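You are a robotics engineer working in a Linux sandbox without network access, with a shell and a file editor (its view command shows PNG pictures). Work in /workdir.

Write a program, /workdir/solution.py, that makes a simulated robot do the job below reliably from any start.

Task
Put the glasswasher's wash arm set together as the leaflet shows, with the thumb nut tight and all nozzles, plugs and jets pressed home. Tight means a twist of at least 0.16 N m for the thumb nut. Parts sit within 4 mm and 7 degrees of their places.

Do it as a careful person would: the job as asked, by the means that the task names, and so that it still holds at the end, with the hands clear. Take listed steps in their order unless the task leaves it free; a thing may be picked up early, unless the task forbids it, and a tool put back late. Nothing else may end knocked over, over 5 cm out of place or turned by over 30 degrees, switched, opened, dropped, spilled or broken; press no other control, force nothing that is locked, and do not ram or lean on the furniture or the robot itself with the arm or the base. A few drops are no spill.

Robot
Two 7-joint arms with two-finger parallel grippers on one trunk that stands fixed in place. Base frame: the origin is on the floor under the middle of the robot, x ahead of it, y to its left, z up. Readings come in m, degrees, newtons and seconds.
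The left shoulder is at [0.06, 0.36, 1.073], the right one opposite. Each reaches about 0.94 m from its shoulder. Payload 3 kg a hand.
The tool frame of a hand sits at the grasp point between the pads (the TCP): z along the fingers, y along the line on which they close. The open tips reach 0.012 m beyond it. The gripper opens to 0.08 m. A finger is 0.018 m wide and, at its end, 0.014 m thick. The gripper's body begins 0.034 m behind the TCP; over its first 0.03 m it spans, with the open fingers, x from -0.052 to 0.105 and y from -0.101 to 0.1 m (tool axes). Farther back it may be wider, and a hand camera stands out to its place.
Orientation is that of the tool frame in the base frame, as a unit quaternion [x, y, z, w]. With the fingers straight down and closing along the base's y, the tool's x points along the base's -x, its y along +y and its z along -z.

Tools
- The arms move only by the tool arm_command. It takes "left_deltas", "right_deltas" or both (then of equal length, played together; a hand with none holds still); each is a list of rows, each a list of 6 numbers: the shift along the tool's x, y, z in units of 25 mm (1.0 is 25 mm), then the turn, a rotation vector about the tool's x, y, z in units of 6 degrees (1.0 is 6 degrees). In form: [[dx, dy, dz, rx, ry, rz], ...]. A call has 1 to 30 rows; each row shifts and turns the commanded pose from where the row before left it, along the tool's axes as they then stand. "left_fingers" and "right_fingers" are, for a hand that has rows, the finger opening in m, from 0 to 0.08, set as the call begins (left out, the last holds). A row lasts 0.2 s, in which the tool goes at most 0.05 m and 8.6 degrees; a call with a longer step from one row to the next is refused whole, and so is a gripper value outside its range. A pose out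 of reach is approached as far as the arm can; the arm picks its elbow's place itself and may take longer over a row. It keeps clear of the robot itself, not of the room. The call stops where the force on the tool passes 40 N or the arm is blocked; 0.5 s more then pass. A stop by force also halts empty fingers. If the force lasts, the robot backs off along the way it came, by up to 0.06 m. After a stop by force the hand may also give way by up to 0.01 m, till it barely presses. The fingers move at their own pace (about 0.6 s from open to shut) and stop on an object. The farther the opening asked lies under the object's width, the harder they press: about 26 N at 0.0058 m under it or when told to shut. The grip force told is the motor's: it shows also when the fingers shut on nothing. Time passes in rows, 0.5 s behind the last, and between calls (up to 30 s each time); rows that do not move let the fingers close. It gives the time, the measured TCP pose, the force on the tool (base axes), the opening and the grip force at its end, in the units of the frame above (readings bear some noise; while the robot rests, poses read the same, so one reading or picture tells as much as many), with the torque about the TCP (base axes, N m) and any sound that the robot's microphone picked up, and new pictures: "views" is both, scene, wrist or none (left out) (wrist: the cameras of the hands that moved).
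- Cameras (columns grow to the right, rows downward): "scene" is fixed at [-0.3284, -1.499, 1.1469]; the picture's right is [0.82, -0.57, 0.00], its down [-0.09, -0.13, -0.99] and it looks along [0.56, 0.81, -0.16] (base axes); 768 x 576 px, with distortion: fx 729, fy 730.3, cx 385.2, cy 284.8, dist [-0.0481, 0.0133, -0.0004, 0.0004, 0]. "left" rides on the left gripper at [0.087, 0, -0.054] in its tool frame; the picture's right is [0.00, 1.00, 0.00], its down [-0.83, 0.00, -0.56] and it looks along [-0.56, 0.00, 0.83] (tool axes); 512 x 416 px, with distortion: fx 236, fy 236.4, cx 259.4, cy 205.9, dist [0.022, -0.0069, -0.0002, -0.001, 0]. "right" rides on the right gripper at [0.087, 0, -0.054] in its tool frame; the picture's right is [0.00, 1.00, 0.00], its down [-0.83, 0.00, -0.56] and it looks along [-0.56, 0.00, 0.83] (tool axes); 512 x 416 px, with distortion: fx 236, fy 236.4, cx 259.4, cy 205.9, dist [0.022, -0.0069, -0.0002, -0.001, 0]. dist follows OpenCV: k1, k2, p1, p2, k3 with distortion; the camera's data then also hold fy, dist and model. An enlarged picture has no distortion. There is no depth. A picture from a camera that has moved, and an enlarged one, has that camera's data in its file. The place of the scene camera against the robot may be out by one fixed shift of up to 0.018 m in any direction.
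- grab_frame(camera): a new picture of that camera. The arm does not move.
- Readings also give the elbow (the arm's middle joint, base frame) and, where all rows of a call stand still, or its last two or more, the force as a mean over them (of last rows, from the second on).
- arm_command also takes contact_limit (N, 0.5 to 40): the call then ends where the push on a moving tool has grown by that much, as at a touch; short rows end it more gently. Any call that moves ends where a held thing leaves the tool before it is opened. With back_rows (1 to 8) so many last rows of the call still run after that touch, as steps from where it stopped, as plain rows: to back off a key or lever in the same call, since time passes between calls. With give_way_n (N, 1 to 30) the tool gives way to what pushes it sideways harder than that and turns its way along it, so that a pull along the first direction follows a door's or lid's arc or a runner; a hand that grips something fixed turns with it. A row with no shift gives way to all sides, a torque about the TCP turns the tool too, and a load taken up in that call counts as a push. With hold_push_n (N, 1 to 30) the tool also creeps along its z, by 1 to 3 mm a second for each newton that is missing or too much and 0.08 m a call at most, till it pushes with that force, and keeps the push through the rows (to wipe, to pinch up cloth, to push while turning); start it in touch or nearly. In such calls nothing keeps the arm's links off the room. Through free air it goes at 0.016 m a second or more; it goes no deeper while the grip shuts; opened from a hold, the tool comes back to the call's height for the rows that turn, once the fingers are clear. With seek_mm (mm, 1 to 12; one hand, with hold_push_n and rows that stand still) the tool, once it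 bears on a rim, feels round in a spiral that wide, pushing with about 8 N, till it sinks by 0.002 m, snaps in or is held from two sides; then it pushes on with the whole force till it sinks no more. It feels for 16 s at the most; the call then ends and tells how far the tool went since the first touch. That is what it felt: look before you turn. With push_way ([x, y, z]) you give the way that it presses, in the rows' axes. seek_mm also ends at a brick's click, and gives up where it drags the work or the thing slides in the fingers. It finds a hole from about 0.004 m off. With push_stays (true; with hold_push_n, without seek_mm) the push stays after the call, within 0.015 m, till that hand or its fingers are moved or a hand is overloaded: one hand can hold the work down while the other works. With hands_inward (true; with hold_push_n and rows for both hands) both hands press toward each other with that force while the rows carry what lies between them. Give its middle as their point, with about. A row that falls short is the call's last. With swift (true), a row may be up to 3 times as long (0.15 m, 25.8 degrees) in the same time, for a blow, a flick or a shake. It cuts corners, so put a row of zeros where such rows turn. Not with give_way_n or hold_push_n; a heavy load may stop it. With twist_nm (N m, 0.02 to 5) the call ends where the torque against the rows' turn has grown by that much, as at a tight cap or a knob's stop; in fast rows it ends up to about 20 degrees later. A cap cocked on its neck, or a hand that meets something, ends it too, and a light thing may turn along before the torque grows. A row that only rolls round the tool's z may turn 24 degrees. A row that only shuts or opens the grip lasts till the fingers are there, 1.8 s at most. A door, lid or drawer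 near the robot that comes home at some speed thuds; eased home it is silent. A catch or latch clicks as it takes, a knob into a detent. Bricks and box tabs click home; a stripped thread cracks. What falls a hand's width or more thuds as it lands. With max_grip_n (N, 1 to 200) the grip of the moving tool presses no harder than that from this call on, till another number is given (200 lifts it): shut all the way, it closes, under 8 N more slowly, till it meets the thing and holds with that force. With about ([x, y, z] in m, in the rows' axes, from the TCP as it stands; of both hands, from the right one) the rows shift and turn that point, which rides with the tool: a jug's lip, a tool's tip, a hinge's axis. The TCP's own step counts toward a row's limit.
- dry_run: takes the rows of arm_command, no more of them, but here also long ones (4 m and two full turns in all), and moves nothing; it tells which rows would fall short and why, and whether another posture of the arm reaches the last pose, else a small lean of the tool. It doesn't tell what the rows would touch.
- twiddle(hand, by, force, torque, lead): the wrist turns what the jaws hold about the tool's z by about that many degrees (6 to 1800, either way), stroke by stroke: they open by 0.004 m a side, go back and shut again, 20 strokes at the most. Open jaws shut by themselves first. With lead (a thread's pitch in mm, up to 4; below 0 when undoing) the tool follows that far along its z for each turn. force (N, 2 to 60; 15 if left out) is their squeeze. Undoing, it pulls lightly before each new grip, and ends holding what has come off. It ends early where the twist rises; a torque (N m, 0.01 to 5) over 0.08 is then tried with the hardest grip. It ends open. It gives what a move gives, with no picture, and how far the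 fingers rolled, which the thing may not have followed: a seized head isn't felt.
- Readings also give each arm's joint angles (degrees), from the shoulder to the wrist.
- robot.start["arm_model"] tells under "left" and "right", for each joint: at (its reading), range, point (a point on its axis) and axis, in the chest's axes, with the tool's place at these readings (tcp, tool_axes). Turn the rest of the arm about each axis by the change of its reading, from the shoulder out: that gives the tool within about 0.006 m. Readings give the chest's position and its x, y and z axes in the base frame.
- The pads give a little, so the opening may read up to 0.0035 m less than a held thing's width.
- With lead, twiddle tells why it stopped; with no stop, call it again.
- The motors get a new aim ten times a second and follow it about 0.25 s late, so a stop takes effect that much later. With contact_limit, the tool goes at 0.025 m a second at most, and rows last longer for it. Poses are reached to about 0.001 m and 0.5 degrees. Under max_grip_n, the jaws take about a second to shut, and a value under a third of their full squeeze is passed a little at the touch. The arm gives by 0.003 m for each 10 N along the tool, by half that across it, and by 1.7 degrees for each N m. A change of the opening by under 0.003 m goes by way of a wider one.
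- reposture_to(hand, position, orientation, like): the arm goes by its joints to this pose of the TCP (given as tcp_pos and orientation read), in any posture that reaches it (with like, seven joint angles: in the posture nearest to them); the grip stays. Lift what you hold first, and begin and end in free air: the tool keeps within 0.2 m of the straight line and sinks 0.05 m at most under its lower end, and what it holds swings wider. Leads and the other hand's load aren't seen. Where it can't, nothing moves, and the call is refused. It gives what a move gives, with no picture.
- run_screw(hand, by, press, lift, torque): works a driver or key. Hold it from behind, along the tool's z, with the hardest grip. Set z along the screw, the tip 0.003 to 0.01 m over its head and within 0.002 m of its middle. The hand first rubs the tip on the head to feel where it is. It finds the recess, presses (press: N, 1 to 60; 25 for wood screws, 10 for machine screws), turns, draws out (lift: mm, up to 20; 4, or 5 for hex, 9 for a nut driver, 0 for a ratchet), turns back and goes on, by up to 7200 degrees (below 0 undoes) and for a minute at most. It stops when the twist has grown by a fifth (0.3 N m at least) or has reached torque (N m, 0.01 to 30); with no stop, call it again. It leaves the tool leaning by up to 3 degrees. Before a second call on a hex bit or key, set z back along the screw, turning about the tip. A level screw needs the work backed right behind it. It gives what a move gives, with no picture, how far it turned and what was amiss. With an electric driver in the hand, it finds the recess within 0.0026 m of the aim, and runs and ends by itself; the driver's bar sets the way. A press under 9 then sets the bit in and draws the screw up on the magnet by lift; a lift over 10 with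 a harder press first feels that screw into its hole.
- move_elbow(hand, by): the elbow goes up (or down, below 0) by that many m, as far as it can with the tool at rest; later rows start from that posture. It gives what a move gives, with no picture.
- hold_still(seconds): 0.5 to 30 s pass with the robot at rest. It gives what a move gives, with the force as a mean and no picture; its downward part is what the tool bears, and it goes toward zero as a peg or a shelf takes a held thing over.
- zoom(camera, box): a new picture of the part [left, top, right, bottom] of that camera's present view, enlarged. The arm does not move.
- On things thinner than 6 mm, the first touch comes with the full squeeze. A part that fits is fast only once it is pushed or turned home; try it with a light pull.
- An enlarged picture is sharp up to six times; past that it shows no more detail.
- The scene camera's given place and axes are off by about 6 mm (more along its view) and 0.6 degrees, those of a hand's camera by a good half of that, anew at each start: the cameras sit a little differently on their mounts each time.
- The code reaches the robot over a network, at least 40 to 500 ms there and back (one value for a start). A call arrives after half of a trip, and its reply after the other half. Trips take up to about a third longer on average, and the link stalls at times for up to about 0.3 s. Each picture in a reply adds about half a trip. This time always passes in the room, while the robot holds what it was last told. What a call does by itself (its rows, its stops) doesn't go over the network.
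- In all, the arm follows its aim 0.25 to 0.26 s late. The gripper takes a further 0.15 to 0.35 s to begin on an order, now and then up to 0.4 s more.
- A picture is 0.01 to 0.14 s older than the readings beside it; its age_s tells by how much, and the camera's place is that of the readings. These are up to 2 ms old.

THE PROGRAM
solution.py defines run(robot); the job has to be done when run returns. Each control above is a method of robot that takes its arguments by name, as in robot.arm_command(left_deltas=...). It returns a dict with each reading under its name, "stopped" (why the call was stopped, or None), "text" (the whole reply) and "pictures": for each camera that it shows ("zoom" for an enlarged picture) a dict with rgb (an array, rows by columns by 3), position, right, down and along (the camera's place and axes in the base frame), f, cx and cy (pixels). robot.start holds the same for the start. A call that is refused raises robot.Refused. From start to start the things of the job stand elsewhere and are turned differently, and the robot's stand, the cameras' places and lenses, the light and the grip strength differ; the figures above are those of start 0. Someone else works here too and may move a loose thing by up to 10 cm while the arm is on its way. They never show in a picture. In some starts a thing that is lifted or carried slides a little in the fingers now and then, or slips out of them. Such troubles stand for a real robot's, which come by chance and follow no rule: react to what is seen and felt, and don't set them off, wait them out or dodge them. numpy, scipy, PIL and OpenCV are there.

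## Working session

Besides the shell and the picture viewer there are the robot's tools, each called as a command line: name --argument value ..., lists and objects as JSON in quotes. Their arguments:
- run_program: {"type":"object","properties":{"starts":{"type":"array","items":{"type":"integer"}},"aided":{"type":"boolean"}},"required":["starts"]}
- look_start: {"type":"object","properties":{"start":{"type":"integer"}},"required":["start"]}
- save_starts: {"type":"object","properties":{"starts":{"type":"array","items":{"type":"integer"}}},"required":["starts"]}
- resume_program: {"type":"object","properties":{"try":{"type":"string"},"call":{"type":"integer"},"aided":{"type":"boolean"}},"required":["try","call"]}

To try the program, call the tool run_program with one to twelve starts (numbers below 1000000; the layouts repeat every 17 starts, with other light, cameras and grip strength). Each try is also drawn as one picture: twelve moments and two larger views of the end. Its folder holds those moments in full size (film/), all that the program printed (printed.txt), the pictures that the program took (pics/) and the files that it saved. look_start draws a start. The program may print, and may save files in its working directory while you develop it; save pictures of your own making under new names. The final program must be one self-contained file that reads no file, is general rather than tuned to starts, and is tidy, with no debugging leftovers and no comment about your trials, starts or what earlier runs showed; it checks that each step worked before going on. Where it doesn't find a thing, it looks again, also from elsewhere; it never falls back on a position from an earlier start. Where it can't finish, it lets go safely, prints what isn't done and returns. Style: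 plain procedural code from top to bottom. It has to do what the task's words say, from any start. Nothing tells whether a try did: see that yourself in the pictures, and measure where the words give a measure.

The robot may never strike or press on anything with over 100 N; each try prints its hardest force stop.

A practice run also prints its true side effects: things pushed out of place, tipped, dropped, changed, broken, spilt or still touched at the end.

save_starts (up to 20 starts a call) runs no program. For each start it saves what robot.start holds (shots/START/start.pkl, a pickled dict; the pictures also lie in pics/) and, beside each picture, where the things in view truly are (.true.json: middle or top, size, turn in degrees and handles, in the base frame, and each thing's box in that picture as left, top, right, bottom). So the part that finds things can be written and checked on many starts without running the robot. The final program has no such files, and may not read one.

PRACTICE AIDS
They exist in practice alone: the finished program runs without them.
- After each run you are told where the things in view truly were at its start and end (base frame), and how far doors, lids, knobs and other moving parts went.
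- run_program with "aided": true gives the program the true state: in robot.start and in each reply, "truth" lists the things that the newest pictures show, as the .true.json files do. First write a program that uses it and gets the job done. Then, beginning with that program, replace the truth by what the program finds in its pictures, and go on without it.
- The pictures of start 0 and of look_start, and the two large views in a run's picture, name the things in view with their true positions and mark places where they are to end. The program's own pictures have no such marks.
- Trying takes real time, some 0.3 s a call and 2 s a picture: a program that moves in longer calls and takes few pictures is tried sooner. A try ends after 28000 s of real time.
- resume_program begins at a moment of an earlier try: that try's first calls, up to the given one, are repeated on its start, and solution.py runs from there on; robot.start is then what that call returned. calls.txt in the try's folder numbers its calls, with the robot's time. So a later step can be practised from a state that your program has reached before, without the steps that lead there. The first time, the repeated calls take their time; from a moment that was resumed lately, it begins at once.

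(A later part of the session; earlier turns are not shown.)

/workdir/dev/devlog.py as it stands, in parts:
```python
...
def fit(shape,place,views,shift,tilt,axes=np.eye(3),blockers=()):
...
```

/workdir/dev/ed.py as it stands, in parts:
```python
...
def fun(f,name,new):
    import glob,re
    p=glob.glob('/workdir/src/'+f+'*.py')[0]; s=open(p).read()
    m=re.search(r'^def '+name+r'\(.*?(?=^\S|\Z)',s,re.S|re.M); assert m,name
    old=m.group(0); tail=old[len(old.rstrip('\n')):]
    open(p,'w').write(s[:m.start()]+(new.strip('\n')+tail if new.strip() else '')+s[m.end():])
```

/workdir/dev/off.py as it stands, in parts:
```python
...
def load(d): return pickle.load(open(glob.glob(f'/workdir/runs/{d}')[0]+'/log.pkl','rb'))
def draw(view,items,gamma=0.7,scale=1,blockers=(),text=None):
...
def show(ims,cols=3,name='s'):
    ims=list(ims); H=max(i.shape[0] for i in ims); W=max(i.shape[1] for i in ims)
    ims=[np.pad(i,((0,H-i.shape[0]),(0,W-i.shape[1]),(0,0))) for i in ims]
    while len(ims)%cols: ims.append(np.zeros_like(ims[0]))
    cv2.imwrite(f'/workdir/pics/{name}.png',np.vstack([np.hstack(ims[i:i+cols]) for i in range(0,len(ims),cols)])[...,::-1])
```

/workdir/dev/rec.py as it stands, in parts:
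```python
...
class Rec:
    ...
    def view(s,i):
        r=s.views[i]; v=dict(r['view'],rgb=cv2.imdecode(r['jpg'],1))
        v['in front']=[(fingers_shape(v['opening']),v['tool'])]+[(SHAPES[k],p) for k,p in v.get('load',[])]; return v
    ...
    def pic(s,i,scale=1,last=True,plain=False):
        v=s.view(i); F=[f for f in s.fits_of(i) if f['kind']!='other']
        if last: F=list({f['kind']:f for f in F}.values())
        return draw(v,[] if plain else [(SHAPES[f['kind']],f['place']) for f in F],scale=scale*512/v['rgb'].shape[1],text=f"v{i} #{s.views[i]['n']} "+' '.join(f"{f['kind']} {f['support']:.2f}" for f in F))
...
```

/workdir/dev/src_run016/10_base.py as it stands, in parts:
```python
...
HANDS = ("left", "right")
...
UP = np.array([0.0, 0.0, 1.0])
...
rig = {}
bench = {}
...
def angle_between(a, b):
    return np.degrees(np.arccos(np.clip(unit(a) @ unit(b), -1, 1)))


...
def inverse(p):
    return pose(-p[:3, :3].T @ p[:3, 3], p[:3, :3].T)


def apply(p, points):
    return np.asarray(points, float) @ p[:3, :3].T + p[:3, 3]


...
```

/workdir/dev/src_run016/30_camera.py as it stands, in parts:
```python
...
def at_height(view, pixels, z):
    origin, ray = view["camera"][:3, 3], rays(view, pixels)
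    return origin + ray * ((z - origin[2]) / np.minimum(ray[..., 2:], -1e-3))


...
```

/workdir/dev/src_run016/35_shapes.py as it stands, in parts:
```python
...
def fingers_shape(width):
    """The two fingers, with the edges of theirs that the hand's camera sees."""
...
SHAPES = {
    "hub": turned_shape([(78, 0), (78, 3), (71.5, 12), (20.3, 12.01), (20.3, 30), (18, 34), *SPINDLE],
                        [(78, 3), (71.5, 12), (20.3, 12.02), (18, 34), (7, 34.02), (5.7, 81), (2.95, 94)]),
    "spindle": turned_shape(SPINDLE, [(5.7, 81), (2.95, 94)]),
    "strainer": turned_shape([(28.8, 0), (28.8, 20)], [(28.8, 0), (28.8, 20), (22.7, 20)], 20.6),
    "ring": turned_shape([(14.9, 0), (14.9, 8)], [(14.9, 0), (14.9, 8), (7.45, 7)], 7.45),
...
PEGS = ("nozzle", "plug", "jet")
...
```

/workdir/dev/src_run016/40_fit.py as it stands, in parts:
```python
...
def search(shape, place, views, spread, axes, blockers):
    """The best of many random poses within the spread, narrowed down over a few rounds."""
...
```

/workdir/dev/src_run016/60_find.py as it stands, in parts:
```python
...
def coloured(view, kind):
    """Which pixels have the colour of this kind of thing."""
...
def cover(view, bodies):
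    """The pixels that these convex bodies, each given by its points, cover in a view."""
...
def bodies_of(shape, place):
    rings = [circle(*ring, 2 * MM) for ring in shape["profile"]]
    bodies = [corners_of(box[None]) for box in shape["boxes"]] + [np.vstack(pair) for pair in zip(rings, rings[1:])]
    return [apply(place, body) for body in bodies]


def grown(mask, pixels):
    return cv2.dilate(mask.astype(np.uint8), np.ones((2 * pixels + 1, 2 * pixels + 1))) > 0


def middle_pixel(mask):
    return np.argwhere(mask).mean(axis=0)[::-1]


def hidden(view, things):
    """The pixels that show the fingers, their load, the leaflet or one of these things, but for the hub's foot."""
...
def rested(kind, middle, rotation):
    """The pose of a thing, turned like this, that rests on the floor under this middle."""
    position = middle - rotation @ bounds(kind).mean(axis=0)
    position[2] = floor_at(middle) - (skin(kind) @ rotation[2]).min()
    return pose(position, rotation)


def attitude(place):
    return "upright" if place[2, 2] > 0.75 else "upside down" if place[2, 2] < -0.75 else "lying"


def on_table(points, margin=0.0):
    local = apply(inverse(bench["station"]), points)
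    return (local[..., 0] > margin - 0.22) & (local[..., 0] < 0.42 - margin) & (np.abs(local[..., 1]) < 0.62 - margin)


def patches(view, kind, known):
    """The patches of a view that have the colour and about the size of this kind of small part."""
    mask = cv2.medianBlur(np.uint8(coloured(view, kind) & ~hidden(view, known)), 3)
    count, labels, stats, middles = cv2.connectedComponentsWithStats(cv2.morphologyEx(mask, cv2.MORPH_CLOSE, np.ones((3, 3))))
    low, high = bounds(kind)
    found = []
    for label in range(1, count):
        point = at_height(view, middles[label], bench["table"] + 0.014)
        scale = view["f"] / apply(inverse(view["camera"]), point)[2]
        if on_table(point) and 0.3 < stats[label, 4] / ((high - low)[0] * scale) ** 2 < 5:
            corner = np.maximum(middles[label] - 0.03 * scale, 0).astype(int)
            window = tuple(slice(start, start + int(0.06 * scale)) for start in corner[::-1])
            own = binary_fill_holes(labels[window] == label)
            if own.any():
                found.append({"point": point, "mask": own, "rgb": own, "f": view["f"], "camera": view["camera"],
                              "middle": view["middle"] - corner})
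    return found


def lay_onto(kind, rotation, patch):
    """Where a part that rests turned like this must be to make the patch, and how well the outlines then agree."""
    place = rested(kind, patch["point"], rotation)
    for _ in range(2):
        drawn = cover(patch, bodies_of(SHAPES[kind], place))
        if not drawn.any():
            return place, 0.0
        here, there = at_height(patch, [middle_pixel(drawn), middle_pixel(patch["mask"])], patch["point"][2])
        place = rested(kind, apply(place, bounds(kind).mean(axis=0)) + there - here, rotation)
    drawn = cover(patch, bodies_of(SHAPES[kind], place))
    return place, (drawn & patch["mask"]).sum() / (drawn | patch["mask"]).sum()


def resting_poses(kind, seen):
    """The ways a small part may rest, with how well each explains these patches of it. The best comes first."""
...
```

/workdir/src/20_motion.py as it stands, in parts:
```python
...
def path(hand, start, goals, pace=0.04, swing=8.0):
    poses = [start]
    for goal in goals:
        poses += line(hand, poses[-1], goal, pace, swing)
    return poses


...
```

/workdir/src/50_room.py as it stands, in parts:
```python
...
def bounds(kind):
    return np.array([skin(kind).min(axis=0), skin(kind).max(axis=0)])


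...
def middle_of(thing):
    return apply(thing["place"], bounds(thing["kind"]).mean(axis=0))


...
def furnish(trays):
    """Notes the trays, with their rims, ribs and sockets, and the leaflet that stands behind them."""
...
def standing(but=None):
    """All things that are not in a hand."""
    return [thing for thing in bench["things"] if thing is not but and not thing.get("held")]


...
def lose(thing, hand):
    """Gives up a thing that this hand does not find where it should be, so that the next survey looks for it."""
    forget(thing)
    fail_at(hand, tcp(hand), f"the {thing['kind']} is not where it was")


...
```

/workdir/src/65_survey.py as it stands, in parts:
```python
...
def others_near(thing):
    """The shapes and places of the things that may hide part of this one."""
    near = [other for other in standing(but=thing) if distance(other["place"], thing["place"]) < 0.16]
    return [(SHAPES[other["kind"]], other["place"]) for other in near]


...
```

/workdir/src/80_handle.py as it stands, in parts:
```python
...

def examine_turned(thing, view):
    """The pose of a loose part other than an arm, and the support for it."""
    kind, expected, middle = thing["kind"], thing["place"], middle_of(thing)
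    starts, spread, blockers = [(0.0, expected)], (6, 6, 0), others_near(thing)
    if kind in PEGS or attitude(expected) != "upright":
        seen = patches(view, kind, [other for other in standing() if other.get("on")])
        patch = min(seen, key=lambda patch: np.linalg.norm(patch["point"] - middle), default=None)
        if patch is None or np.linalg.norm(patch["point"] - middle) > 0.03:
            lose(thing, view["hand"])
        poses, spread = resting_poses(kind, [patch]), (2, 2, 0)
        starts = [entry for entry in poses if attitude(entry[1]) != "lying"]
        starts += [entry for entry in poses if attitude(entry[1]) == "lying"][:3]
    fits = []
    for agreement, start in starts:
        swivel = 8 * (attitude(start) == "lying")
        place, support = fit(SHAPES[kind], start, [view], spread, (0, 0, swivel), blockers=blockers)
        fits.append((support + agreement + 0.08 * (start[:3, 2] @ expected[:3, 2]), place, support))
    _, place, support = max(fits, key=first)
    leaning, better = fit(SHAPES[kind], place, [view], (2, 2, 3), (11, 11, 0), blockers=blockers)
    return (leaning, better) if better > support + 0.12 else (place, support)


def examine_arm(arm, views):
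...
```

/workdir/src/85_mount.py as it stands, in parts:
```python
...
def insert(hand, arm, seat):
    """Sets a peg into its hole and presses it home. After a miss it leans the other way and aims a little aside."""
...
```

```bash
cd /workdir/dev && python3 rec.py 017 39 194-199 3 1 && sed -n 1410,1475p ../runs/017_start39/log.txt | cut -c1-220
```

```text
   #812 t=1769.4  n=9 hold_push_n=2 push_way=(-0.0028, 0.0057, 1.0) | r p[401.4, -34.3, 832.4] F[0.2, 1.7, 2.1] T[0.0, 0.0, 0.01] w0.0 g29.0 q[2, 18, 38, 142, -27, 26, -27] 
  < press_in True 0.0s
  #813 t=1771.4  n=6 | r p[400.7, -35.4, 880.7] F[-0.3, 0.3, -0.1] T[0.02, -0.04, -0.01] w0.0 g28.9 q[-4, 10, 46, 143, -13, 31, -37] 
  > peg_height right <jet [400.9, -34.6, 803.3]>
   fit follow_arm rinse arm v[193] s=0.98 d[0.9, -0.8, -0.0] r[-0.3, -0.4, -0.3] err[-0.1, 0.7, 0.3]
   fit peg_height jet v[193] s=0.76 d[0.4, -0.0, -1.7] r[0.0, 0.0, -0.0] err?
  < peg_height 0.0003 0.5s
> add_part jet 4
 < best_spin ((1.0807, right, P[698.1, -179.1, 764.3]z[0.0, 0.0, -1.0]y180.0), 0) 0.3s
 > take right <jet [698.1, -179.1, 740.3]> P[698.1, -179.1, 764.3]z[0.0, 0.0, -1.0]y180.0
  #815 t=1776.9  n=15 fingers=0.0211 | r p[698.5, -179.4, 817.6] F[0.0, -0.1, 0.1] T[-0.01, -0.03, 0.02] w21.1 g0.1 q[1, 41, 16, 100, -16, 42, 26] 
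  > examine <jet [698.1, -179.1, 740.3]> (v194)
   fit examine_turned jet v[194] s=0.52 d[-0.5, 0.1, -0.0] r[-0.0, 0.0, 0.0] err[-3.3, 0.2, 0.8]
   fit examine_turned jet v[194] s=0.77 d[0.5, 0.1, 0.0] r[0.0, -0.0, 0.0] err[0.4, 0.2, 0.8]
   fit examine_turned jet v[194] s=0.47 d[0.4, 0.4, 0.0] r[0.0, -0.0, 1.6] err[5.2, 0.3, -4.7]
   fit examine_turned jet v[194] s=0.36 d[0.3, -0.7, 0.0] r[-0.0, 0.0, -3.4] err[4.9, 0.6, -4.7]
   fit examine_turned jet v[194] s=0.43 d[-0.0, 0.2, -0.0] r[0.0, 0.0, 0.3] err[1.7, 0.5, -4.7]
   fit examine_turned jet v[194] s=0.75 d[-0.5, -0.0, 0.5] r[0.2, -0.8, 0.0] err[0.1, 0.3, 1.3]
  < examine False 0.6s
 < best_spin ((inf, None, None), 0) 0.0s
 < best_spin ((1.7506, right, P[699.1, -179.1, 760.1]z[0.407, -0.235, -0.883]y150.0), 0) 0.3s
 > take right <jet [700.3, -179.8, 763.3]> P[699.1, -179.1, 760.1]z[0.407, -0.235, -0.883]y150.0
  #817 t=1780.7  n=7 fingers=0.0211 | r p[699.1, -180.4, 812.8] F[0.0, -1.0, 1.0] T[-0.03, 0.01, 0.0] w21.1 g0.0 q[34, 39, -19, 111, -36, 17, 84] 
  > examine <jet [700.3, -179.8, 763.3]> (v195)
   fit examine_turned jet v[195] s=0.41 d[-0.1, 1.0, 0.0] r[-0.0, 0.0, -0.0] err[-10.0, 6.2, 0.8]
   fit examine_turned jet v[195] s=0.55 d[1.2, -0.3, -0.0] r[-0.0, -0.0, -0.0] err[-4.8, 2.8, 0.8]
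   fit examine_turned jet v[195] s=0.45 d[0.1, -0.5, 0.0] r[0.0, 0.0, 3.0] err[-1.1, 0.7, -4.7]
   fit examine_turned jet v[195] s=0.44 d[2.2, -0.5, 0.0] r[0.0, 0.0, 2.5] err[3.2, -2.3, -4.7]
   fit examine_turned jet v[195] s=0.48 d[1.8, -0.9, 0.0] r[0.0, 0.0, -1.8] err[3.5, -1.5, -4.7]
   fit examine_turned jet v[195] s=0.50 d[0.2, -0.1, 0.4] r[0.1, 0.2, -0.0] err[3.7, -1.6, -4.2]
  < examine False 0.9s
 < best_spin ((2.3475, right, P[694.7, -177.2, 756.3]z[0.409, -0.198, -0.891]y154.2), 0) 0.2s
 > take right <jet [713.9, -186.5, 746.4]> P[694.7, -177.2, 756.3]z[0.409, -0.198, -0.891]y154.2
  #819 t=1783.8  n=2 fingers=0.0211 | r p[694.9, -179.1, 809.1] F[-1.0, -0.3, 0.4] T[0.01, 0.02, 0.0] w21.1 g0.0 q[32, 38, -17, 112, -37, 14, 81] 
  > examine <jet [713.9, -186.5, 746.4]> (v196)
   fit examine_turned jet v[196] s=0.43 d[-1.1, 1.6, -0.0] r[0.0, -0.0, -0.0] err[-12.5, 6.7, 0.8]
   fit examine_turned jet v[196] s=0.57 d[2.7, -0.9, 0.0] r[0.0, -0.0, -0.0] err[-4.6, 2.3, 0.8]
   fit examine_turned jet v[196] s=0.46 d[-0.5, 0.1, -0.0] r[0.0, 0.0, -1.5] err[0.7, -0.2, -4.7]
   fit examine_turned jet v[196] s=0.44 d[1.4, 0.2, 0.0] r[-0.0, -0.0, -2.6] err[-1.2, 0.7, -4.7]
   fit examine_turned jet v[196] s=0.49 d[0.4, -0.5, 0.0] r[-0.0, 0.0, 6.1] err[0.4, -2.5, -4.7]
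   fit examine_turned jet v[196] s=0.36 d[1.8, 1.0, 1.2] r[0.5, 0.7, 0.0] err[2.2, -1.5, -3.3]
  < examine True 1.1s
  #821 t=1786.6  n=2 | r p[691.7, -178.4, 784.1] F[-0.7, 1.2, -0.5] T[0.0, 0.0, -0.01] w21.1 g0.0 q[34, 42, -19, 111, -36, 14, 86] 
  #822 t=1787.9  n=2 | r p[692.0, -178.5, 779.5] F[0.1, -0.2, 0.0] T[-0.01, 0.01, -0.02] w21.1 g0.0 q[34, 43, -19, 111, -36, 14, 86] 
  #823 t=1789.9  n=5 contact_limit=5 | r p[691.3, -177.7, 755.3] F[0.4, 0.3, -0.7] T[0.02, 0.01, 0.05] w21.1 g0.0 q[35, 46, -20, 109, -36, 12, 87] 
  #824 t=1791.3  n=1 fingers=0.0 | r p[691.3, -177.7, 755.2] F[0.3, 0.5, -1.0] T[0.01, -0.03, -0.04] w10.9 g36.8 q[35, 46, -20, 109, -36, 12, 87] 
  fit take jet v[197] s=0.36 d[0.1, -0.2, 0.1] r[0.3, 0.5, 0.8] err[1.2, -1.2, -5.5]
  #826 t=1793.6  n=4 | r p[691.0, -177.9, 791.0] F[-0.4, 0.4, -0.1] T[-0.02, -0.02, 0.0] w10.9 g37.1 q[34, 41, -19, 111, -35, 15, 85] 
 < best_spin ((0.7553, <rinse arm [484.0, -103.5, 798.3]>, P[566.8, -173.0, 803.3]z[-0.0, 0.0, 1.0]y125.0), 0) 0.1s
 > insert right <rinse arm [484.0, -103.5, 798.3]> P[566.8, -173.0, 803.3]z[-0.0, 0.0, 1.0]y125.0
  #827 t=1797.5  n=14 | r p[571.6, -179.9, 869.7] F[-0.5, 0.1, -1.1] T[0.03, 0.01, -0.03] w10.9 g37.3 q[-18, 39, 24, 106, 37, 79, 40] 
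  fit look_with_load jet v[198] s=0.29 d[0.0, -0.1, -0.0] r[0.1, 0.0, -0.0] err[-2.9, 3.8, -2.8]
  fit follow_arm rinse arm v[198] s=0.85 d[-0.3, -0.1, 0.0] r[0.0, -0.1, -0.8] err[-1.3, 1.3, 0.3]
  #829 t=1799.6  n=2 | r p[570.5, -181.5, 850.6] F[0.0, -0.1, 0.0] T[0.0, -0.01, 0.03] w10.9 g37.3 q[-17, 41, 23, 106, 37, 77, 39] 
  #830 t=1800.8  n=2 | r p[570.1, -181.3, 842.6] F[-0.6, 0.9, -0.5] T[0.03, 0.0, -0.02] w10.9 g36.7 q[-17, 42, 23, 106, 37, 76, 38] 
  #831 t=1802.1  n=2 | r p[570.5, -181.0, 838.5] F[-1.5, 0.0, -0.1] T[-0.01, -0.02, -0.04] w10.9 g36.9 q[-17, 42, 23, 106, 37, 76, 38] 
  > peg_over_hole right <rinse arm [484.0, -103.5, 798.3]> P[483.7, -103.7, 798.3]z[-0.002, -0.0, 1.0]y-40.8 [0.108, 0.0, 0.014]
   fit look_with_load jet v[199] s=0.37 d[0.1, -0.1, -0.0] r[0.1, 0.1, -0.0] err[-3.0, 3.7, -1.9]
   fit peg_over_hole rinse arm v[199] s=0.80 d[0.3, -0.3, -0.0] r[0.1, 0.1, 0.3] err[-0.9, 1.0, 0.3]
  < peg_over_hole (P[484.1, -103.9, 798.3]z[-0.0, -0.001, 1.0]y-40.5, [-0.0007, -0.001, 0.0033]) 0.4s
  > dip_in right P[566.2, -174.1, 803.2]z[-0.0, 0.0, 1.0]y124.5 [0.7605, -0.6493, 0.0] 1
   #833 t=1804.9  n=5 | r p[571.9, -180.8, 836.3] F[0.3, 0.0, -0.3] T[-0.01, -0.04, -0.03] w10.9 g36.9 q[-18, 48, 23, 100, 38, 84, 40] 
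   #834 t=1809.8  n=20 contact_limit=3 | r p[571.4, -180.2, 828.4] F[0.7, 0.6, -0.6] T[0.01, -0.01, 0.0] w10.9 g37.3 q[-17, 45, 23, 104, 37, 77, 38] 
   #835 t=1812.1  n=8 contact_limit=3 | r p[572.2, -181.0, 821.5] F[-0.4, -0.3, 1.4] T[-0.01, 0.0, 0.03] w10.9 g36.8 q[-17, 46, 22, 102, 37, 78, 38] stopped in row 8 (right hand): the force on the tool changed by as much
   #836 t=1814.8  n=9 hold_push_n=4 push_way=(-0.9066, 0.0272, 0.4211) | r p[572.2, -181.1, 820.5] F[0.4, -0.1, 3.9] T[0.06, 0.05, 0.02] w10.9 g37.5 q[-17, 46, 22, 102, 37, 78, 38] 
  > went_in right <rinse arm [484.0, -103.5, 798.3]> P[484.1, -103.9, 798.3]z[0.04, -0.034, 0.999]y-40.5 [0.108, 0.0, 0.014]
```

View /workdir/pics/s.png

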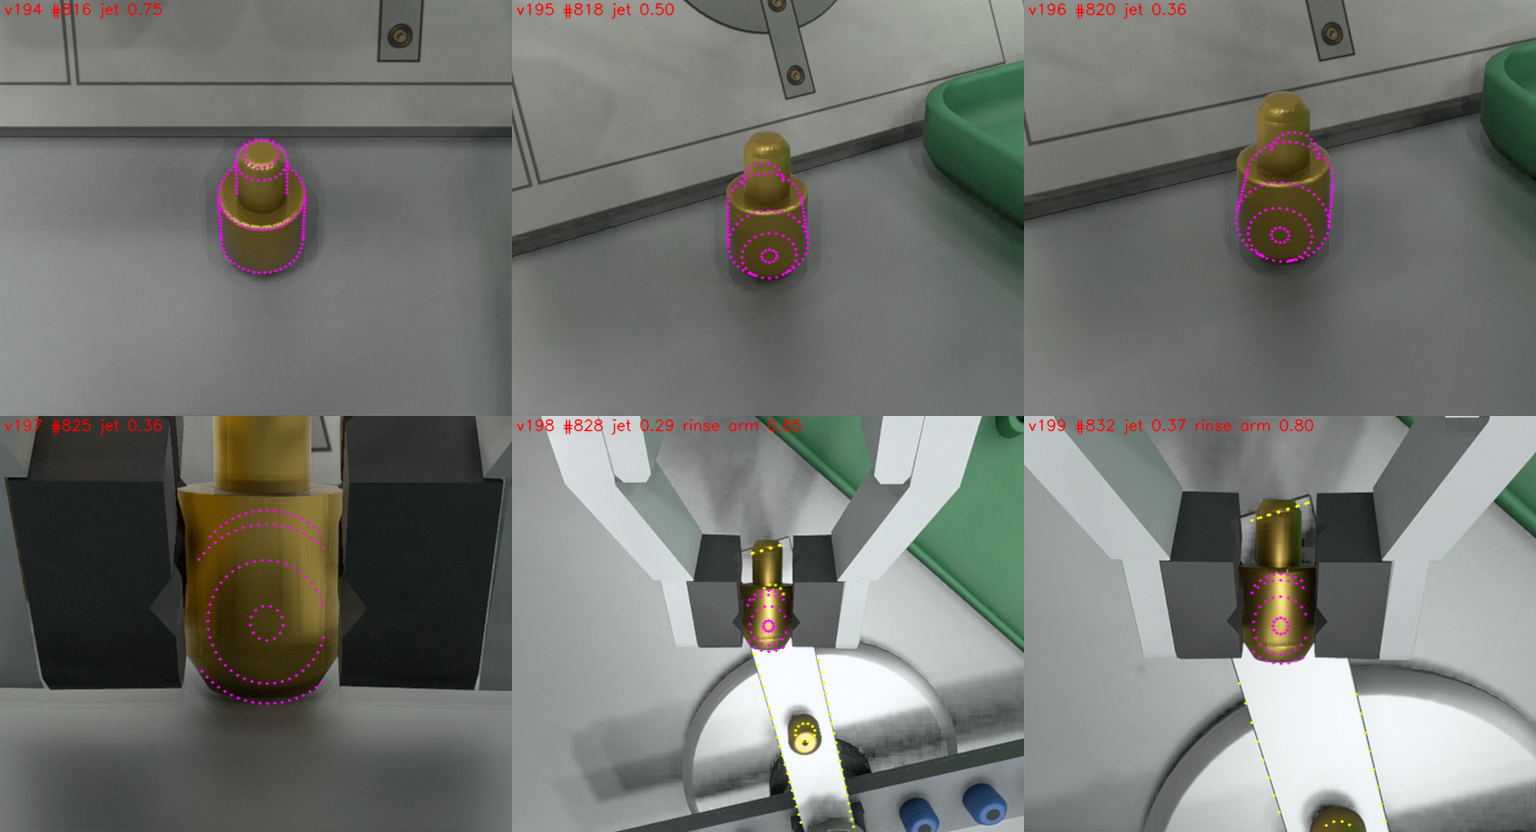

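```bash
cd /workdir/dev && ls ../runs | tr '\n' ' '; cat off.py; cat > a.py <<'E'
from rec import *
R=Rec('017',39)
t=R.views[194]['truth']
for x in t: print(x)
E
python3 a.py | cut -c1-260
```

```text
002_start0 003_start0 004_start0 004_start1 004_start2 005_start0 005_start1 005_start2 006_start0 006_start1 006_start13 006_start2 006_start3 006_start4 006_start5 006_start7 006_start8 007_start0 008_start0 009_start0 009_start17 009_start34 010_start0 010_start6 011_start1 011_start13 011_start14 011_start3 011_start5 011_start6 011_start8 012_start0 012_start1 012_start2 012_start3 012_start4 012_start5 013_start0 014_start0 015_start18 015_start20 015_start21 015_start22 015_start24 015_start25 015_start28 015_start30 015_start31 015_start33 016_start18 016_start20 016_start21 016_start22 016_start25 016_start28 016_start30 016_start31 016_start33 017_start35 017_start37 017_start38 017_start39 017_start41 017_start42 017_start43 017_start47 017_start50 import pickle,glob,sys,os,time
for _f in sorted(glob.glob('/workdir/src/*.py')): exec(compile(open(_f).read(),_f,'exec'))
np.set_printoptions(suppress=True,linewidth=200,precision=3)
def dbg(*a): print(*[np.round(x,4).tolist() if isinstance(x,np.ndarray) else round(float(x),4) if isinstance(x,(float,np.floating)) else x for x in a])
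def keep(*a,**k): pass
def load(d): return pickle.load(open(glob.glob(f'/workdir/runs/{d}')[0]+'/log.pkl','rb'))
def draw(view,items,gamma=0.7,scale=1,blockers=(),text=None):
    im=(255*(view['rgb']/255.)**gamma).astype('u1')
    im=cv2.resize(im,None,fx=scale,fy=scale,interpolation=cv2.INTER_CUBIC if scale>1 else cv2.INTER_AREA)
    for n,(shape,place) in enumerate(items):
        pts,_=visible_edges(shape,place,view,blockers)
        for u in (project(view,pts)+.5)*scale-.5: cv2.circle(im,tuple((u*16).astype(int)),14,[(255,0,255),(255,255,0),(0,255,255)][n%3],-1,cv2.LINE_AA,4)
    im=im[::-1,::-1].copy()
    if text: cv2.putText(im,text,(4,14),0,0.5,(255,0,0),1,cv2.LINE_AA)
    return im
def show(ims,cols=3,name='s'):
    ims=list(ims); H=max(i.shape[0] for i in ims); W=max(i.shape[1] for i in ims)
    ims=[np.pad(i,((0,H-i.shape[0]),(0,W-i.shape[1]),(0,0))) for i in ims]
    while len(ims)%cols: ims.append(np.zeros_like(ims[0]))
    cv2.imwrite(f'/workdir/pics/{name}.png',np.vstack([np.hstack(ims[i:i+cols]) for i in range(0,len(ims),cols)])[...,::-1])
{'name': 'spindle hub', 'centre': [0.484, -0.105, 0.787], 'size': [0.156, 0.156, 0.094], 'yaw': -6.0, 'tilt': 0, 'foot_top_z': [0.74, 0.834]}
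{'name': 'intake strainer', 'centre': [0.484, -0.105, 0.762], 'size': [0.058, 0.058, 0.02], 'yaw': -85.0, 'tilt': 0, 'foot_top_z': [0.752, 0.772]}
{'name': 'bearing ring', 'centre': [0.485, -0.105, 0.816], 'size': [0.03, 0.029, 0.008], 'yaw': 169.0, 'tilt': 0, 'foot_top_z': [0.812, 0.82]}
{'name': 'bearing ring', 'centre': [0.485, -0.105, 0.778], 'size': [0.03, 0.029, 0.008], 'yaw': 126.0, 'tilt': 0, 'foot_top_z': [0.774, 0.782]}
{'name': 'wash arm', 'centre': [0.485, -0.105, 0.795], 'size': [0.292, 0.032, 0.027], 'yaw': 49.0, 'tilt': 0, 'foot_top_z': [0.782, 0.809]}
{'name': 'rinse arm', 'centre': [0.485, -0.105, 0.805], 'size': [0.244, 0.022, 0.014], 'yaw': 140.0, 'tilt': 0, 'foot_top_z': [0.798, 0.812]}
{'name': 'thumb nut', 'centre': [0.484, -0.105, 0.835], 'size': [0.034, 0.034, 0.028], 'yaw': -137.0, 'tilt': 0, 'foot_top_z': [0.821, 0.849]}
{'name': 'wash nozzle', 'centre': [0.421, -0.179, 0.8], 'size': [0.015, 0.015, 0.025], 'yaw': 50.0, 'tilt': 0, 'foot_top_z': [0.788, 0.813]}
{'name': 'wash nozzle', 'centre': [0.511, -0.075, 0.801], 'size': [0.015, 0.015, 0.025], 'yaw': -64.0, 'tilt': 0, 'foot_top_z': [0.788, 0.813]}
{'name': 'wash nozzle', 'centre': [0.458, -0.135, 0.801], 'size': [0.015, 0.015, 0.025], 'yaw': -104.0, 'tilt': 0, 'foot_top_z': [0.788, 0.813]}
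{'name': 'wash nozzle', 'centre': [0.53, -0.053, 0.8], 'size': [0.015, 0.015, 0.025], 'yaw': -9.0, 'tilt': 0, 'foot_top_z': [0.788, 0.813]}
{'name': 'wash nozzle', 'centre': [0.439, -0.157, 0.8], 'size': [0.015, 0.015, 0.025], 'yaw': -116.0, 'tilt': 0, 'foot_top_z': [0.788, 0.813]}
{'name': 'wash nozzle', 'centre': [0.549, -0.031, 0.802], 'size': [0.015, 0.015, 0.025], 'yaw': -56.0, 'tilt': 1, 'foot_top_z': [0.789, 0.814]}
{'name': 'flushing plug', 'centre': [0.4, -0.203, 0.8], 'size': [0.022, 0.022, 0.023], 'yaw': 179.0, 'tilt': 1, 'foot_top_z': [0.788, 0.811]}
{'name': 'flushing plug', 'centre': [0.57, -0.007, 0.8], 'size': [0.022, 0.022, 0.023], 'yaw': 177.0, 'tilt': 2, 'foot_top_z': [0.788, 0.812]}
{'name': 'rinse jet', 'centre': [0.7, -0.18, 0.751], 'size': [0.012, 0.012, 0.023], 'yaw': 104.0, 'tilt': 180, 'foot_top_z': [0.74, 0.763]}
```

```bash
cd /workdir/dev && cat > mkex.py <<'E'
# collects every close look at a loose turned part, with its truth
from rec import *
NAMES={'intake strainer':'strainer','bearing ring':'ring','thumb nut':'nut','wash nozzle':'nozzle','flushing plug':'plug','rinse jet':'jet'}
out=[]
for d in sorted(glob.glob('/workdir/runs/01[15-9]_*')+glob.glob('/workdir/runs/02*')):
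    run,start=d.split('/')[-1].split('_start')
    if not os.path.exists(d+'/rec.pkl'): continue
    R=Rec(run,start); seen=set()
    for f in R.fits:
        if f['who'] in('examine_turned','examine') and f['kind'] in NAMES.values() and f['ids'][0] not in seen:
            i=f['ids'][0]; seen.add(i)
            sts=[x for x in R.states if x['tag']=='examine' and x['n']==R.views[i]['n']]
            if not sts: continue
            st=sts[0]
            c=[k for k,t in enumerate(st['bench']['things']) if t['kind']==f['kind'] and not t.get('on') and not t.get('held')]
            if not c: continue
            k=min(c,key=lambda k: np.linalg.norm(middle_of(st['bench']['things'][k])-middle_of(dict(kind=f['kind'],place=f['place']))))
            m=middle_of(st['bench']['things'][k])
            T=[x for x in (R.views[i]['truth'] or []) if NAMES.get(x['name'])==f['kind'] and np.linalg.norm(m-x['centre'])<0.025]
            T=min(T,key=lambda x: np.linalg.norm(m-x['centre']),default=None)
            out.append(dict(run=run,start=start,id=i,state=st,k=k,view=R.views[i],truth=T,kind=f['kind']))
    print(run,start,len(out),flush=True)
pickle.dump(out,open('/tmp/ex.pkl','wb'))
E
python3 mkex.py | tail -3
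cat > ex.py <<'E'
from rec import *
D=pickle.load(open('/tmp/ex.pkl','rb'))
def setup(e):
    st=pickle.loads(pickle.dumps(e['state'])); bench.clear(); bench.update(st['bench']); rig.update(st['rig']); rig['reading']=st['reading']; rig['failed']={h:[] for h in HANDS}; furnish(bench['trays'])
    r=e['view']; v=dict(r['view'],rgb=cv2.imdecode(r['jpg'],1)); v['in front']=[(fingers_shape(v['opening']),v['tool'])]
    return bench['things'][e['k']],v
if __name__=='__main__':
    import collections
    print(collections.Counter((e['kind'],None if not e['truth'] else 'up' if e['truth']['tilt']<40 else 'inv' if e['truth']['tilt']>140 else 'lie') for e in D))
E
python3 ex.py
```

```text
017 43 380
017 47 396
017 50 412
Counter({('strainer', 'up'): 107, ('nozzle', 'up'): 65, ('jet', None): 61, ('ring', 'up'): 60, ('plug', 'up'): 26, ('nozzle', 'lie'): 22, ('plug', 'lie'): 20, ('nut', 'up'): 19, ('jet', 'up'): 9, ('plug', 'inv'): 8, ('nozzle', 'inv'): 5, ('ring', None): 4, ('jet', 'inv'): 3, ('jet', 'lie'): 3})
```

```bash
cd /workdir/dev && cat > ex2.py <<'E'
from ex import *
import multiprocessing as mp
exec(open(sys.argv[1]).read()) if len(sys.argv)>1 and sys.argv[1]!='-' else None
def one(e):
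    thing,v=setup(e); t=time.process_time()
    try: p,s=examine_turned(thing,v)
    except Trouble: return None
    return p,s,time.process_time()-t
E_=[e for e in D if e['kind'] in PEGS]
cv2.setNumThreads(1)
with mp.Pool(2) as P: res=P.map(one,E_)
bad=0; n=0
for e,r in zip(E_,res):
    tag=f"{e['run']}/{e['start']} v{e['id']} {e['kind']}"
    T=e['truth']
    if r is None: print(tag,'LOST',T and T['tilt']); continue
    p,s,t=r; tilt=angle_between(p[:3,2],UP)
    if T is None:
        if s<0.62: print(tag,f'notruth s={s:.2f} tilt={tilt:.0f}')
        continue
    err=(middle_of(dict(kind=e['kind'],place=p))-T['centre'])*1000; n+=1
    if abs(tilt-T['tilt'])>30 or np.linalg.norm(err[:2])>2.2 or s<0.55:
        bad+=1; print(tag,f"s={s:.2f} tilt={tilt:.0f}/{T['tilt']} err={err.round(1)}")
print('bad',bad,'of',n,'time',np.mean([r[2] for r in res if r]))
pickle.dump(res,open('/tmp/exres.pkl','wb'))
E
export OMP_NUM_THREADS=1 OPENBLAS_NUM_THREADS=1; time python3 ex2.py -
```

```text
011/1 v168 plug s=0.81 tilt=178/180 err=[-0.2 -2.4  0.8]
016/20 v80 jet notruth s=0.45 tilt=0
016/20 v95 jet notruth s=0.51 tilt=90
016/20 v96 jet notruth s=0.43 tilt=0
016/20 v111 jet notruth s=0.45 tilt=0
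016/20 v159 jet notruth s=0.59 tilt=90
016/20 v190 jet notruth s=0.43 tilt=0
016/20 v191 jet notruth s=0.55 tilt=90
016/31 v52 plug s=0.82 tilt=7/8 err=[-1.   2.9 -1.6]
017/38 v67 nozzle s=0.79 tilt=2/0 err=[-1.4 -1.9  1.5]
017/38 v68 nozzle s=0.72 tilt=3/0 err=[-1.  -2.6  1.3]
017/38 v81 nozzle s=0.51 tilt=90/0 err=[-0.3  2.9 -4.3]
017/39 v103 nozzle s=0.33 tilt=180/90 err=[-0.1 -2.   5.8]
017/39 v110 nozzle s=0.30 tilt=0/90 err=[ 0.3 -0.2  5.8]
017/39 v112 nozzle s=0.34 tilt=0/90 err=[-2.6  0.1  5.8]
017/39 v176 jet notruth s=0.57 tilt=0
017/39 v195 jet s=0.53 tilt=90/180 err=[ 3.6 -1.5 -4.7]
017/39 v196 jet s=0.49 tilt=90/180 err=[ 0.4 -2.5 -4.7]
bad 10 of 161 time 0.8436126201486488
real	1m38.075s
user	3m7.273s
sys	0m4.144s
```

```bash
cd /workdir/dev && cat > exv.py <<'E'
from ex import *
res=pickle.load(open('/tmp/exres.pkl','rb')); E_=[e for e in D if e['kind'] in PEGS]
ims=[]
for a in sys.argv[1:]:
    run,start,i=a.split('/')
    for e,r in zip(E_,res):
        if (e['run'],e['start'],e['id'])==(run,start,int(i)):
            thing,v=setup(e); v2=dict(v)
            m=coloured(v,e['kind'])&~hidden(v,[o for o in standing() if o.get('on')])
            v2['rgb']=v['rgb'].copy(); v2['rgb'][m^grown(m,1)]=(0,255,255)
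            ims.append(draw(v2,[(SHAPES[e['kind']],r[0])] if r else [],text=a+(f' {r[1]:.2f}' if r else ''),scale=0.75))
show(ims,4)
E
python3 exv.py 016/20/80 016/20/95 016/20/111 016/20/159 017/38/67 017/38/81 017/39/103 017/39/110 017/39/112 017/39/176 016/31/52 011/1/168
```

```text
(no output)
```

View /workdir/pics/s.png

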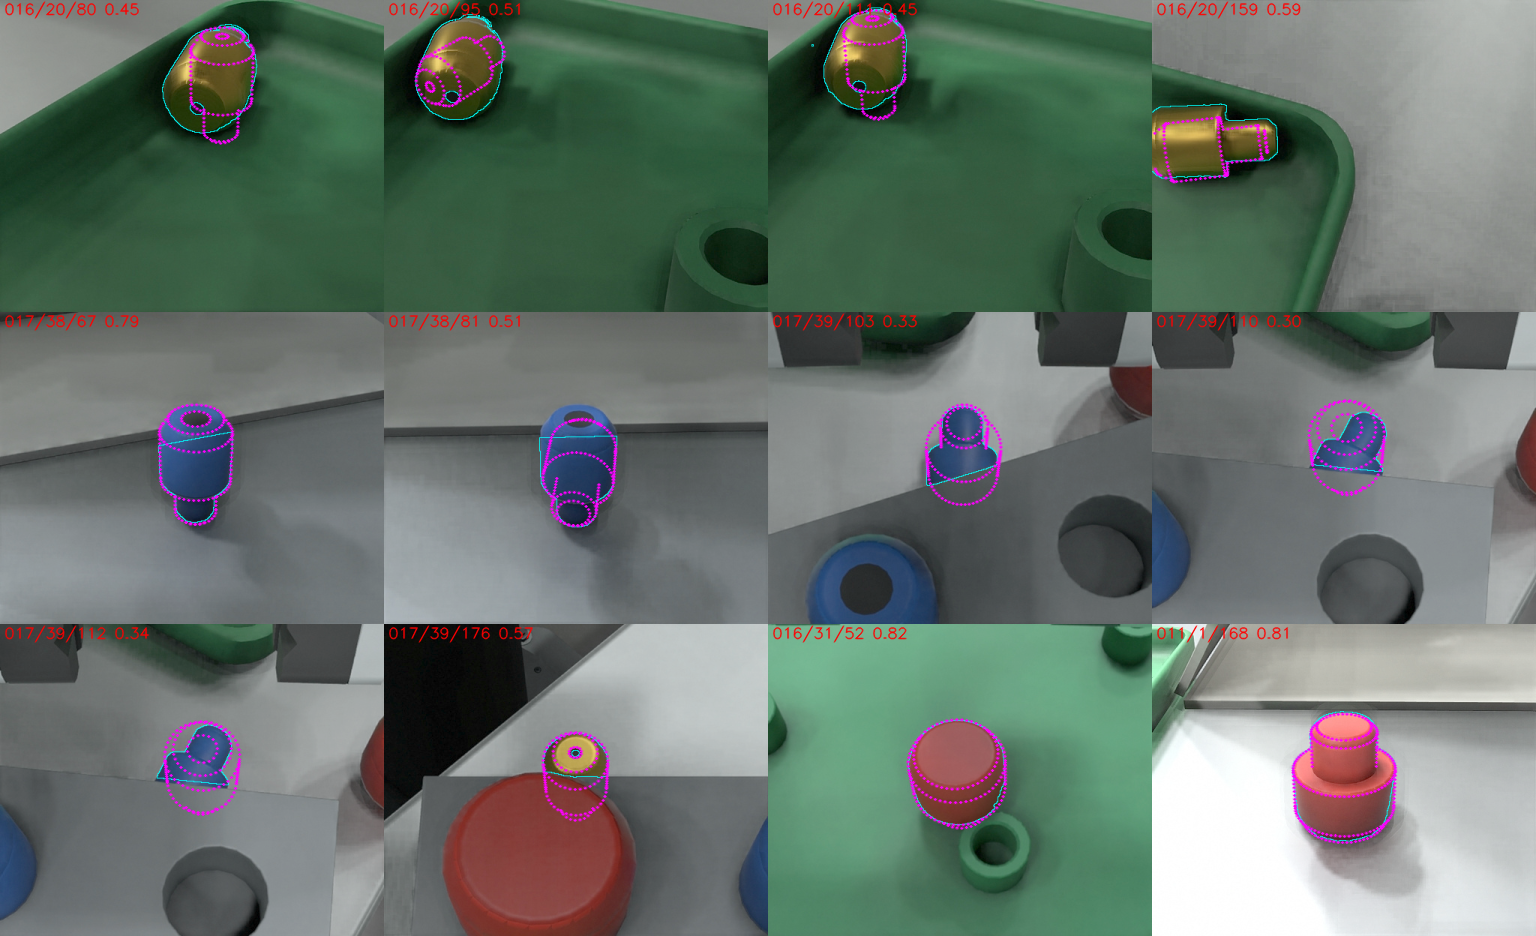

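```bash
cd /workdir/dev && cp -r ../src src_run017 && cat > a.py <<'E'
import sys; sys.path.insert(0,'/workdir/dev')
from ed import *
fun('60','patches','''def patches(view, kind, known):
    """The patches of a view that have the colour and about the size of this kind of small part."""
    free = ~hidden(view, known)
    mask = cv2.morphologyEx(cv2.medianBlur(np.uint8(coloured(view, kind) & free), 3), cv2.MORPH_CLOSE, np.ones((3, 3)))
    count, labels, stats, middles = cv2.connectedComponentsWithStats(mask)
    low, high = bounds(kind)
    found = []
    for label in range(1, count):
        point = at_height(view, middles[label], bench["table"] + 0.014)
        scale = view["f"] / apply(inverse(view["camera"]), point)[2]
        if on_table(point) and 0.3 < stats[label, 4] / ((high - low)[0] * scale) ** 2 < 5:
            corner = np.maximum(middles[label] - 0.03 * scale, 0).astype(int)
            window = tuple(slice(start, start + int(0.06 * scale)) for start in corner[::-1])
            own = binary_fill_holes(labels[window] == label)
            if own.any():
                found.append({"point": point, "mask": own, "free": free[window], "rgb": own, "f": view["f"],
                              "camera": view["camera"], "middle": view["middle"] - corner})
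    return found


def drawn_on(patch, kind, place):
    return cover(patch, bodies_of(SHAPES[kind], place)) & patch["free"]


def agreement(patch, kind, place):
    """How well (0 to 1) a part at this place would make the patch."""
    drawn = drawn_on(patch, kind, place)
    return (drawn & patch["mask"]).sum() / (drawn | patch["mask"]).sum()
''')
fun('60','lay_onto','''def lay_onto(kind, rotation, patch):
    """Where a part that rests turned like this must be to make the patch, and how well the outlines then agree."""
    place = rested(kind, patch["point"], rotation)
    for _ in range(2):
        drawn = drawn_on(patch, kind, place)
        if drawn.any():
            here, there = at_height(patch, [middle_pixel(drawn), middle_pixel(patch["mask"])], patch["point"][2])
            place = rested(kind, apply(place, bounds(kind).mean(axis=0)) + there - here, rotation)
    return place, agreement(patch, kind, place)
''')
fun('80','examine_turned','''def examine_turned(thing, view):
    """The pose of a loose part other than an arm, and the support for it."""
    kind, expected, middle = thing["kind"], thing["place"], middle_of(thing)
    starts, patch, blockers = [expected], None, others_near(thing)
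    if kind in PEGS or attitude(expected) != "upright":
        seen = patches(view, kind, [other for other in standing() if other.get("on")])
        patch = min(seen, key=lambda patch: np.linalg.norm(patch["point"] - middle), default=None)
        if patch is None or np.linalg.norm(patch["point"] - middle) > 0.03:
            lose(thing, view["hand"])
        poses = [place for _, place in resting_poses(kind, [patch])]
        starts += [place for place in poses if attitude(place) != "lying"]
        starts += [place for place in poses if attitude(place) == "lying"][:3]
    fits = []
    for start in starts:
        spread, swivel = (6 if start is expected else 3), 8 * (attitude(start) == "lying")
        place, support = fit(SHAPES[kind], start, [view], (spread, spread, 0), (0, 0, swivel), blockers=blockers)
        likely = 0.08 * (start[:3, 2] @ expected[:3, 2]) + (agreement(patch, kind, place) if patch else 0)
        fits.append((support + likely, place, support))
    _, place, support = max(fits, key=first)
    leaning, better = fit(SHAPES[kind], place, [view], (2, 2, 3), (11, 11, 0), blockers=blockers)
    return (leaning, better) if better > support + 0.12 else (place, support)
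''')
E
python3 a.py; cat ed.py; export OMP_NUM_THREADS=1 OPENBLAS_NUM_THREADS=1; time python3 ex2.py -
```

```text
def sub(f,a,b,n=1):
    p='/workdir/src/'+f+'.py' if '/' not in f else f
    import glob
    if '/' not in f: p=glob.glob('/workdir/src/'+f+'*.py')[0]
    s=open(p).read(); assert s.count(a)==n,(f,s.count(a),a); open(p,'w').write(s.replace(a,b))
def fun(f,name,new):
    import glob,re
    p=glob.glob('/workdir/src/'+f+'*.py')[0]; s=open(p).read()
    m=re.search(r'^def '+name+r'\(.*?(?=^\S|\Z)',s,re.S|re.M); assert m,name
    old=m.group(0); tail=old[len(old.rstrip('\n')):]
    open(p,'w').write(s[:m.start()]+(new.strip('\n')+tail if new.strip() else '')+s[m.end():])
011/1 v168 plug s=0.76 tilt=180/180 err=[-0.2 -2.9  1. ]
016/20 v80 jet notruth s=0.51 tilt=180
016/20 v95 jet notruth s=0.47 tilt=90
016/20 v96 jet notruth s=0.57 tilt=168
016/20 v111 jet notruth s=0.46 tilt=90
016/20 v159 jet notruth s=0.58 tilt=90
016/20 v190 jet notruth s=0.47 tilt=180
016/20 v191 jet notruth s=0.58 tilt=90
016/31 v52 plug s=0.82 tilt=7/8 err=[-1.   2.9 -1.6]
017/39 v176 jet notruth s=0.56 tilt=0
bad 2 of 161 time 0.9264431983558559
real	1m48.523s
user	3m26.206s
sys	0m3.685s
```

```bash
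cd /workdir && cat > dev/a.py <<'E'
import re,glob,collections,numpy as np
S=collections.defaultdict(list)
for f in sorted(glob.glob('/workdir/runs/01[1567]_*/log.txt')):
    for n,l in enumerate(open(f),1):
        m=re.search(r'fit take (.+?) v\[(\d+)\] s=([\d.]+) d(\S+ \S+ \S+) r(\S+ \S+ \S+) ?(.*)',l)
        if m: S[m[1]].append((float(m[3]),f.split('/')[-2][:-0 or None]+':'+str(n)+' v'+m[2],m[6]))
for k,v in S.items():
    v.sort(); print(k,len(v),np.percentile([x[0] for x in v],[10,25,50,90]).round(2))
    for x in v[:7]: print('   ',x)
E
python3 dev/a.py
```

```text
strainer 95 [0.88 0.94 0.96 0.99]
    (0.36, '011_start14:63 v14', 'err?')
    (0.38, '011_start1:199 v32', 'err[-3.2, 0.2, -10.5]')
    (0.47, '011_start1:336 v52', 'err[-0.5, -0.5, -11.5]')
    (0.67, '011_start8:98 v20', 'err[-0.7, -0.4, 0.8]')
    (0.71, '015_start24:63 v14', 'err[0.4, 0.3, 0.7]')
    (0.84, '011_start1:63 v14', 'err[-0.3, -0.2, 0.7]')
    (0.86, '011_start13:63 v14', 'err[-0.2, -0.9, 0.7]')
ring 58 [0.49 0.73 0.8  0.92]
    (0.2, '011_start3:97 v20', 'err?')
    (0.25, '011_start3:147 v28', 'err[0.7, -1.1, 0.6]')
    (0.38, '017_start42:428 v70', 'err[0.9, -0.6, -1.8]')
    (0.41, '016_start30:99 v20', 'err[0.3, -0.9, -0.6]')
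    (0.49, '011_start3:612 v98', 'err[0.8, 1.6, 2.4]')
    (0.49, '011_start3:658 v104', 'err[0.8, -2.4, 0.7]')
    (0.49, '011_start5:98 v20', 'err[0.9, -0.7, -1.3]')
wash arm 27 [0.91 0.91 0.93 0.95]
    (0.9, '017_start37:138 v27', 'err[0.6, -0.1, -0.6]')
    (0.9, '017_start38:145 v27', 'err[-0.6, -0.1, 0.3]')
    (0.9, '017_start39:206 v38', 'err[-0.4, -0.5, -0.9]')
    (0.91, '011_start8:170 v33', 'err[-0.2, -0.2, -0.1]')
    (0.91, '016_start18:146 v27', 'err[-0.6, 0.1, 0.1]')
    (0.91, '017_start42:266 v45', 'err[-0.4, 0.2, -0.0]')
    (0.91, '017_start42:348 v57', 'err[1.4, -1.3, -0.2]')
rinse arm 33 [0.76 0.9  0.92 0.98]
    (0.49, '016_start30:259 v48', 'err[-1.1, 4.9, 4.4]')
    (0.5, '011_start6:266 v50', 'err[-0.1, -0.9, -1.4]')
    (0.54, '017_start37:188 v36', 'err[-1.5, -0.0, 4.7]')
    (0.73, '016_start30:366 v62', 'err[-2.5, -0.6, 2.5]')
    (0.87, '011_start6:170 v34', 'err[-0.4, -0.3, 1.2]')
    (0.87, '011_start8:206 v40', 'err[-0.5, -0.3, 0.5]')
    (0.88, '015_start30:824 v144', 'err[0.4, 0.5, -0.9]')
nut 19 [0.47 0.5  0.52 0.55]
    (0.13, '017_start39:327 v57', 'err[-0.7, 1.3, 0.5]')
    (0.47, '016_start28:315 v57', 'err[-0.9, -1.4, 0.6]')
    (0.47, '017_start41:244 v46', 'err[0.7, -1.0, 0.4]')
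    (0.47, '017_start43:252 v46', 'err[-1.5, -1.6, 0.8]')
    (0.49, '016_start20:342 v60', 'err[1.0, 1.0, 0.5]')
    (0.5, '017_start38:284 v49', 'err[0.5, -0.4, 0.6]')
    (0.5, '017_start42:470 v76', 'err[1.1, 0.2, 0.5]')
nozzle 81 [0.64 0.73 0.79 0.86]
    (0.1, '017_start41:382 v62', 'err?')
    (0.13, '011_start8:369 v64', 'err[0.4, -0.8, -0.3]')
    (0.27, '017_start47:367 v58', 'err[0.2, -0.7, -0.3]')
    (0.29, '011_start8:648 v100', 'err[1.8, -0.2, -2.1]')
    (0.37, '017_start42:868 v125', 'err[-0.2, -0.6, -0.5]')
    (0.41, '017_start47:646 v90', 'err[0.6, 1.1, -1.0]')
    (0.57, '017_start42:524 v83', 'err[1.5, 0.1, -0.3]')
plug 43 [0.59 0.67 0.75 0.81]
    (0.25, '017_start50:655 v96', 'err[-2.5, -0.5, -0.3]')
    (0.28, '011_start1:1377 v192', 'err[-4.7, 7.9, 2.2]')
    (0.31, '011_start1:1431 v200', 'err[-8.4, 5.3, 0.9]')
    (0.56, '016_start31:310 v53', 'err[-1.5, 4.1, -1.3]')
    (0.58, '016_start18:377 v57', 'err[0.0, 2.2, -2.1]')
    (0.61, '016_start18:339 v54', 'err[-0.7, 1.0, 0.3]')
    (0.62, '011_start6:954 v144', 'err[0.2, -0.2, -0.2]')
jet 65 [0.62 0.72 0.77 0.83]
    (0.05, '011_start8:1239 v177', 'err?')
    (0.25, '017_start39:1289 v177', 'err?')
    (0.36, '017_start39:1456 v197', 'err[1.2, -1.2, -5.5]')
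    (0.39, '016_start20:412 v69', 'err?')
    (0.39, '016_start20:438 v71', 'err?')
    (0.55, '011_start8:1036 v148', 'err?')
    (0.61, '017_start42:1329 v183', 'err?')
```

```bash
cd /workdir/dev && cat > multi.py <<'E'
# multi.py cols scale RUN/START/ID ...
from rec import *
Rs={}; ims=[]
for a in sys.argv[3:]:
    run,start,i=a.split('/')
    if (run,start) not in Rs: Rs[run,start]=Rec(run,start)
    im=Rs[run,start].pic(int(i),float(sys.argv[2])); cv2.putText(im,a,(4,30),0,0.5,(255,255,0),1,cv2.LINE_AA); ims.append(im)
show(ims,int(sys.argv[1]))
E
python3 multi.py 4 0.75 017/41/62 017/47/58 017/42/125 017/47/90 017/50/96 017/39/177 017/39/57 017/42/70 017/42/83 017/41/46 017/37/36 016/20/69
```

```text
(no output)
```

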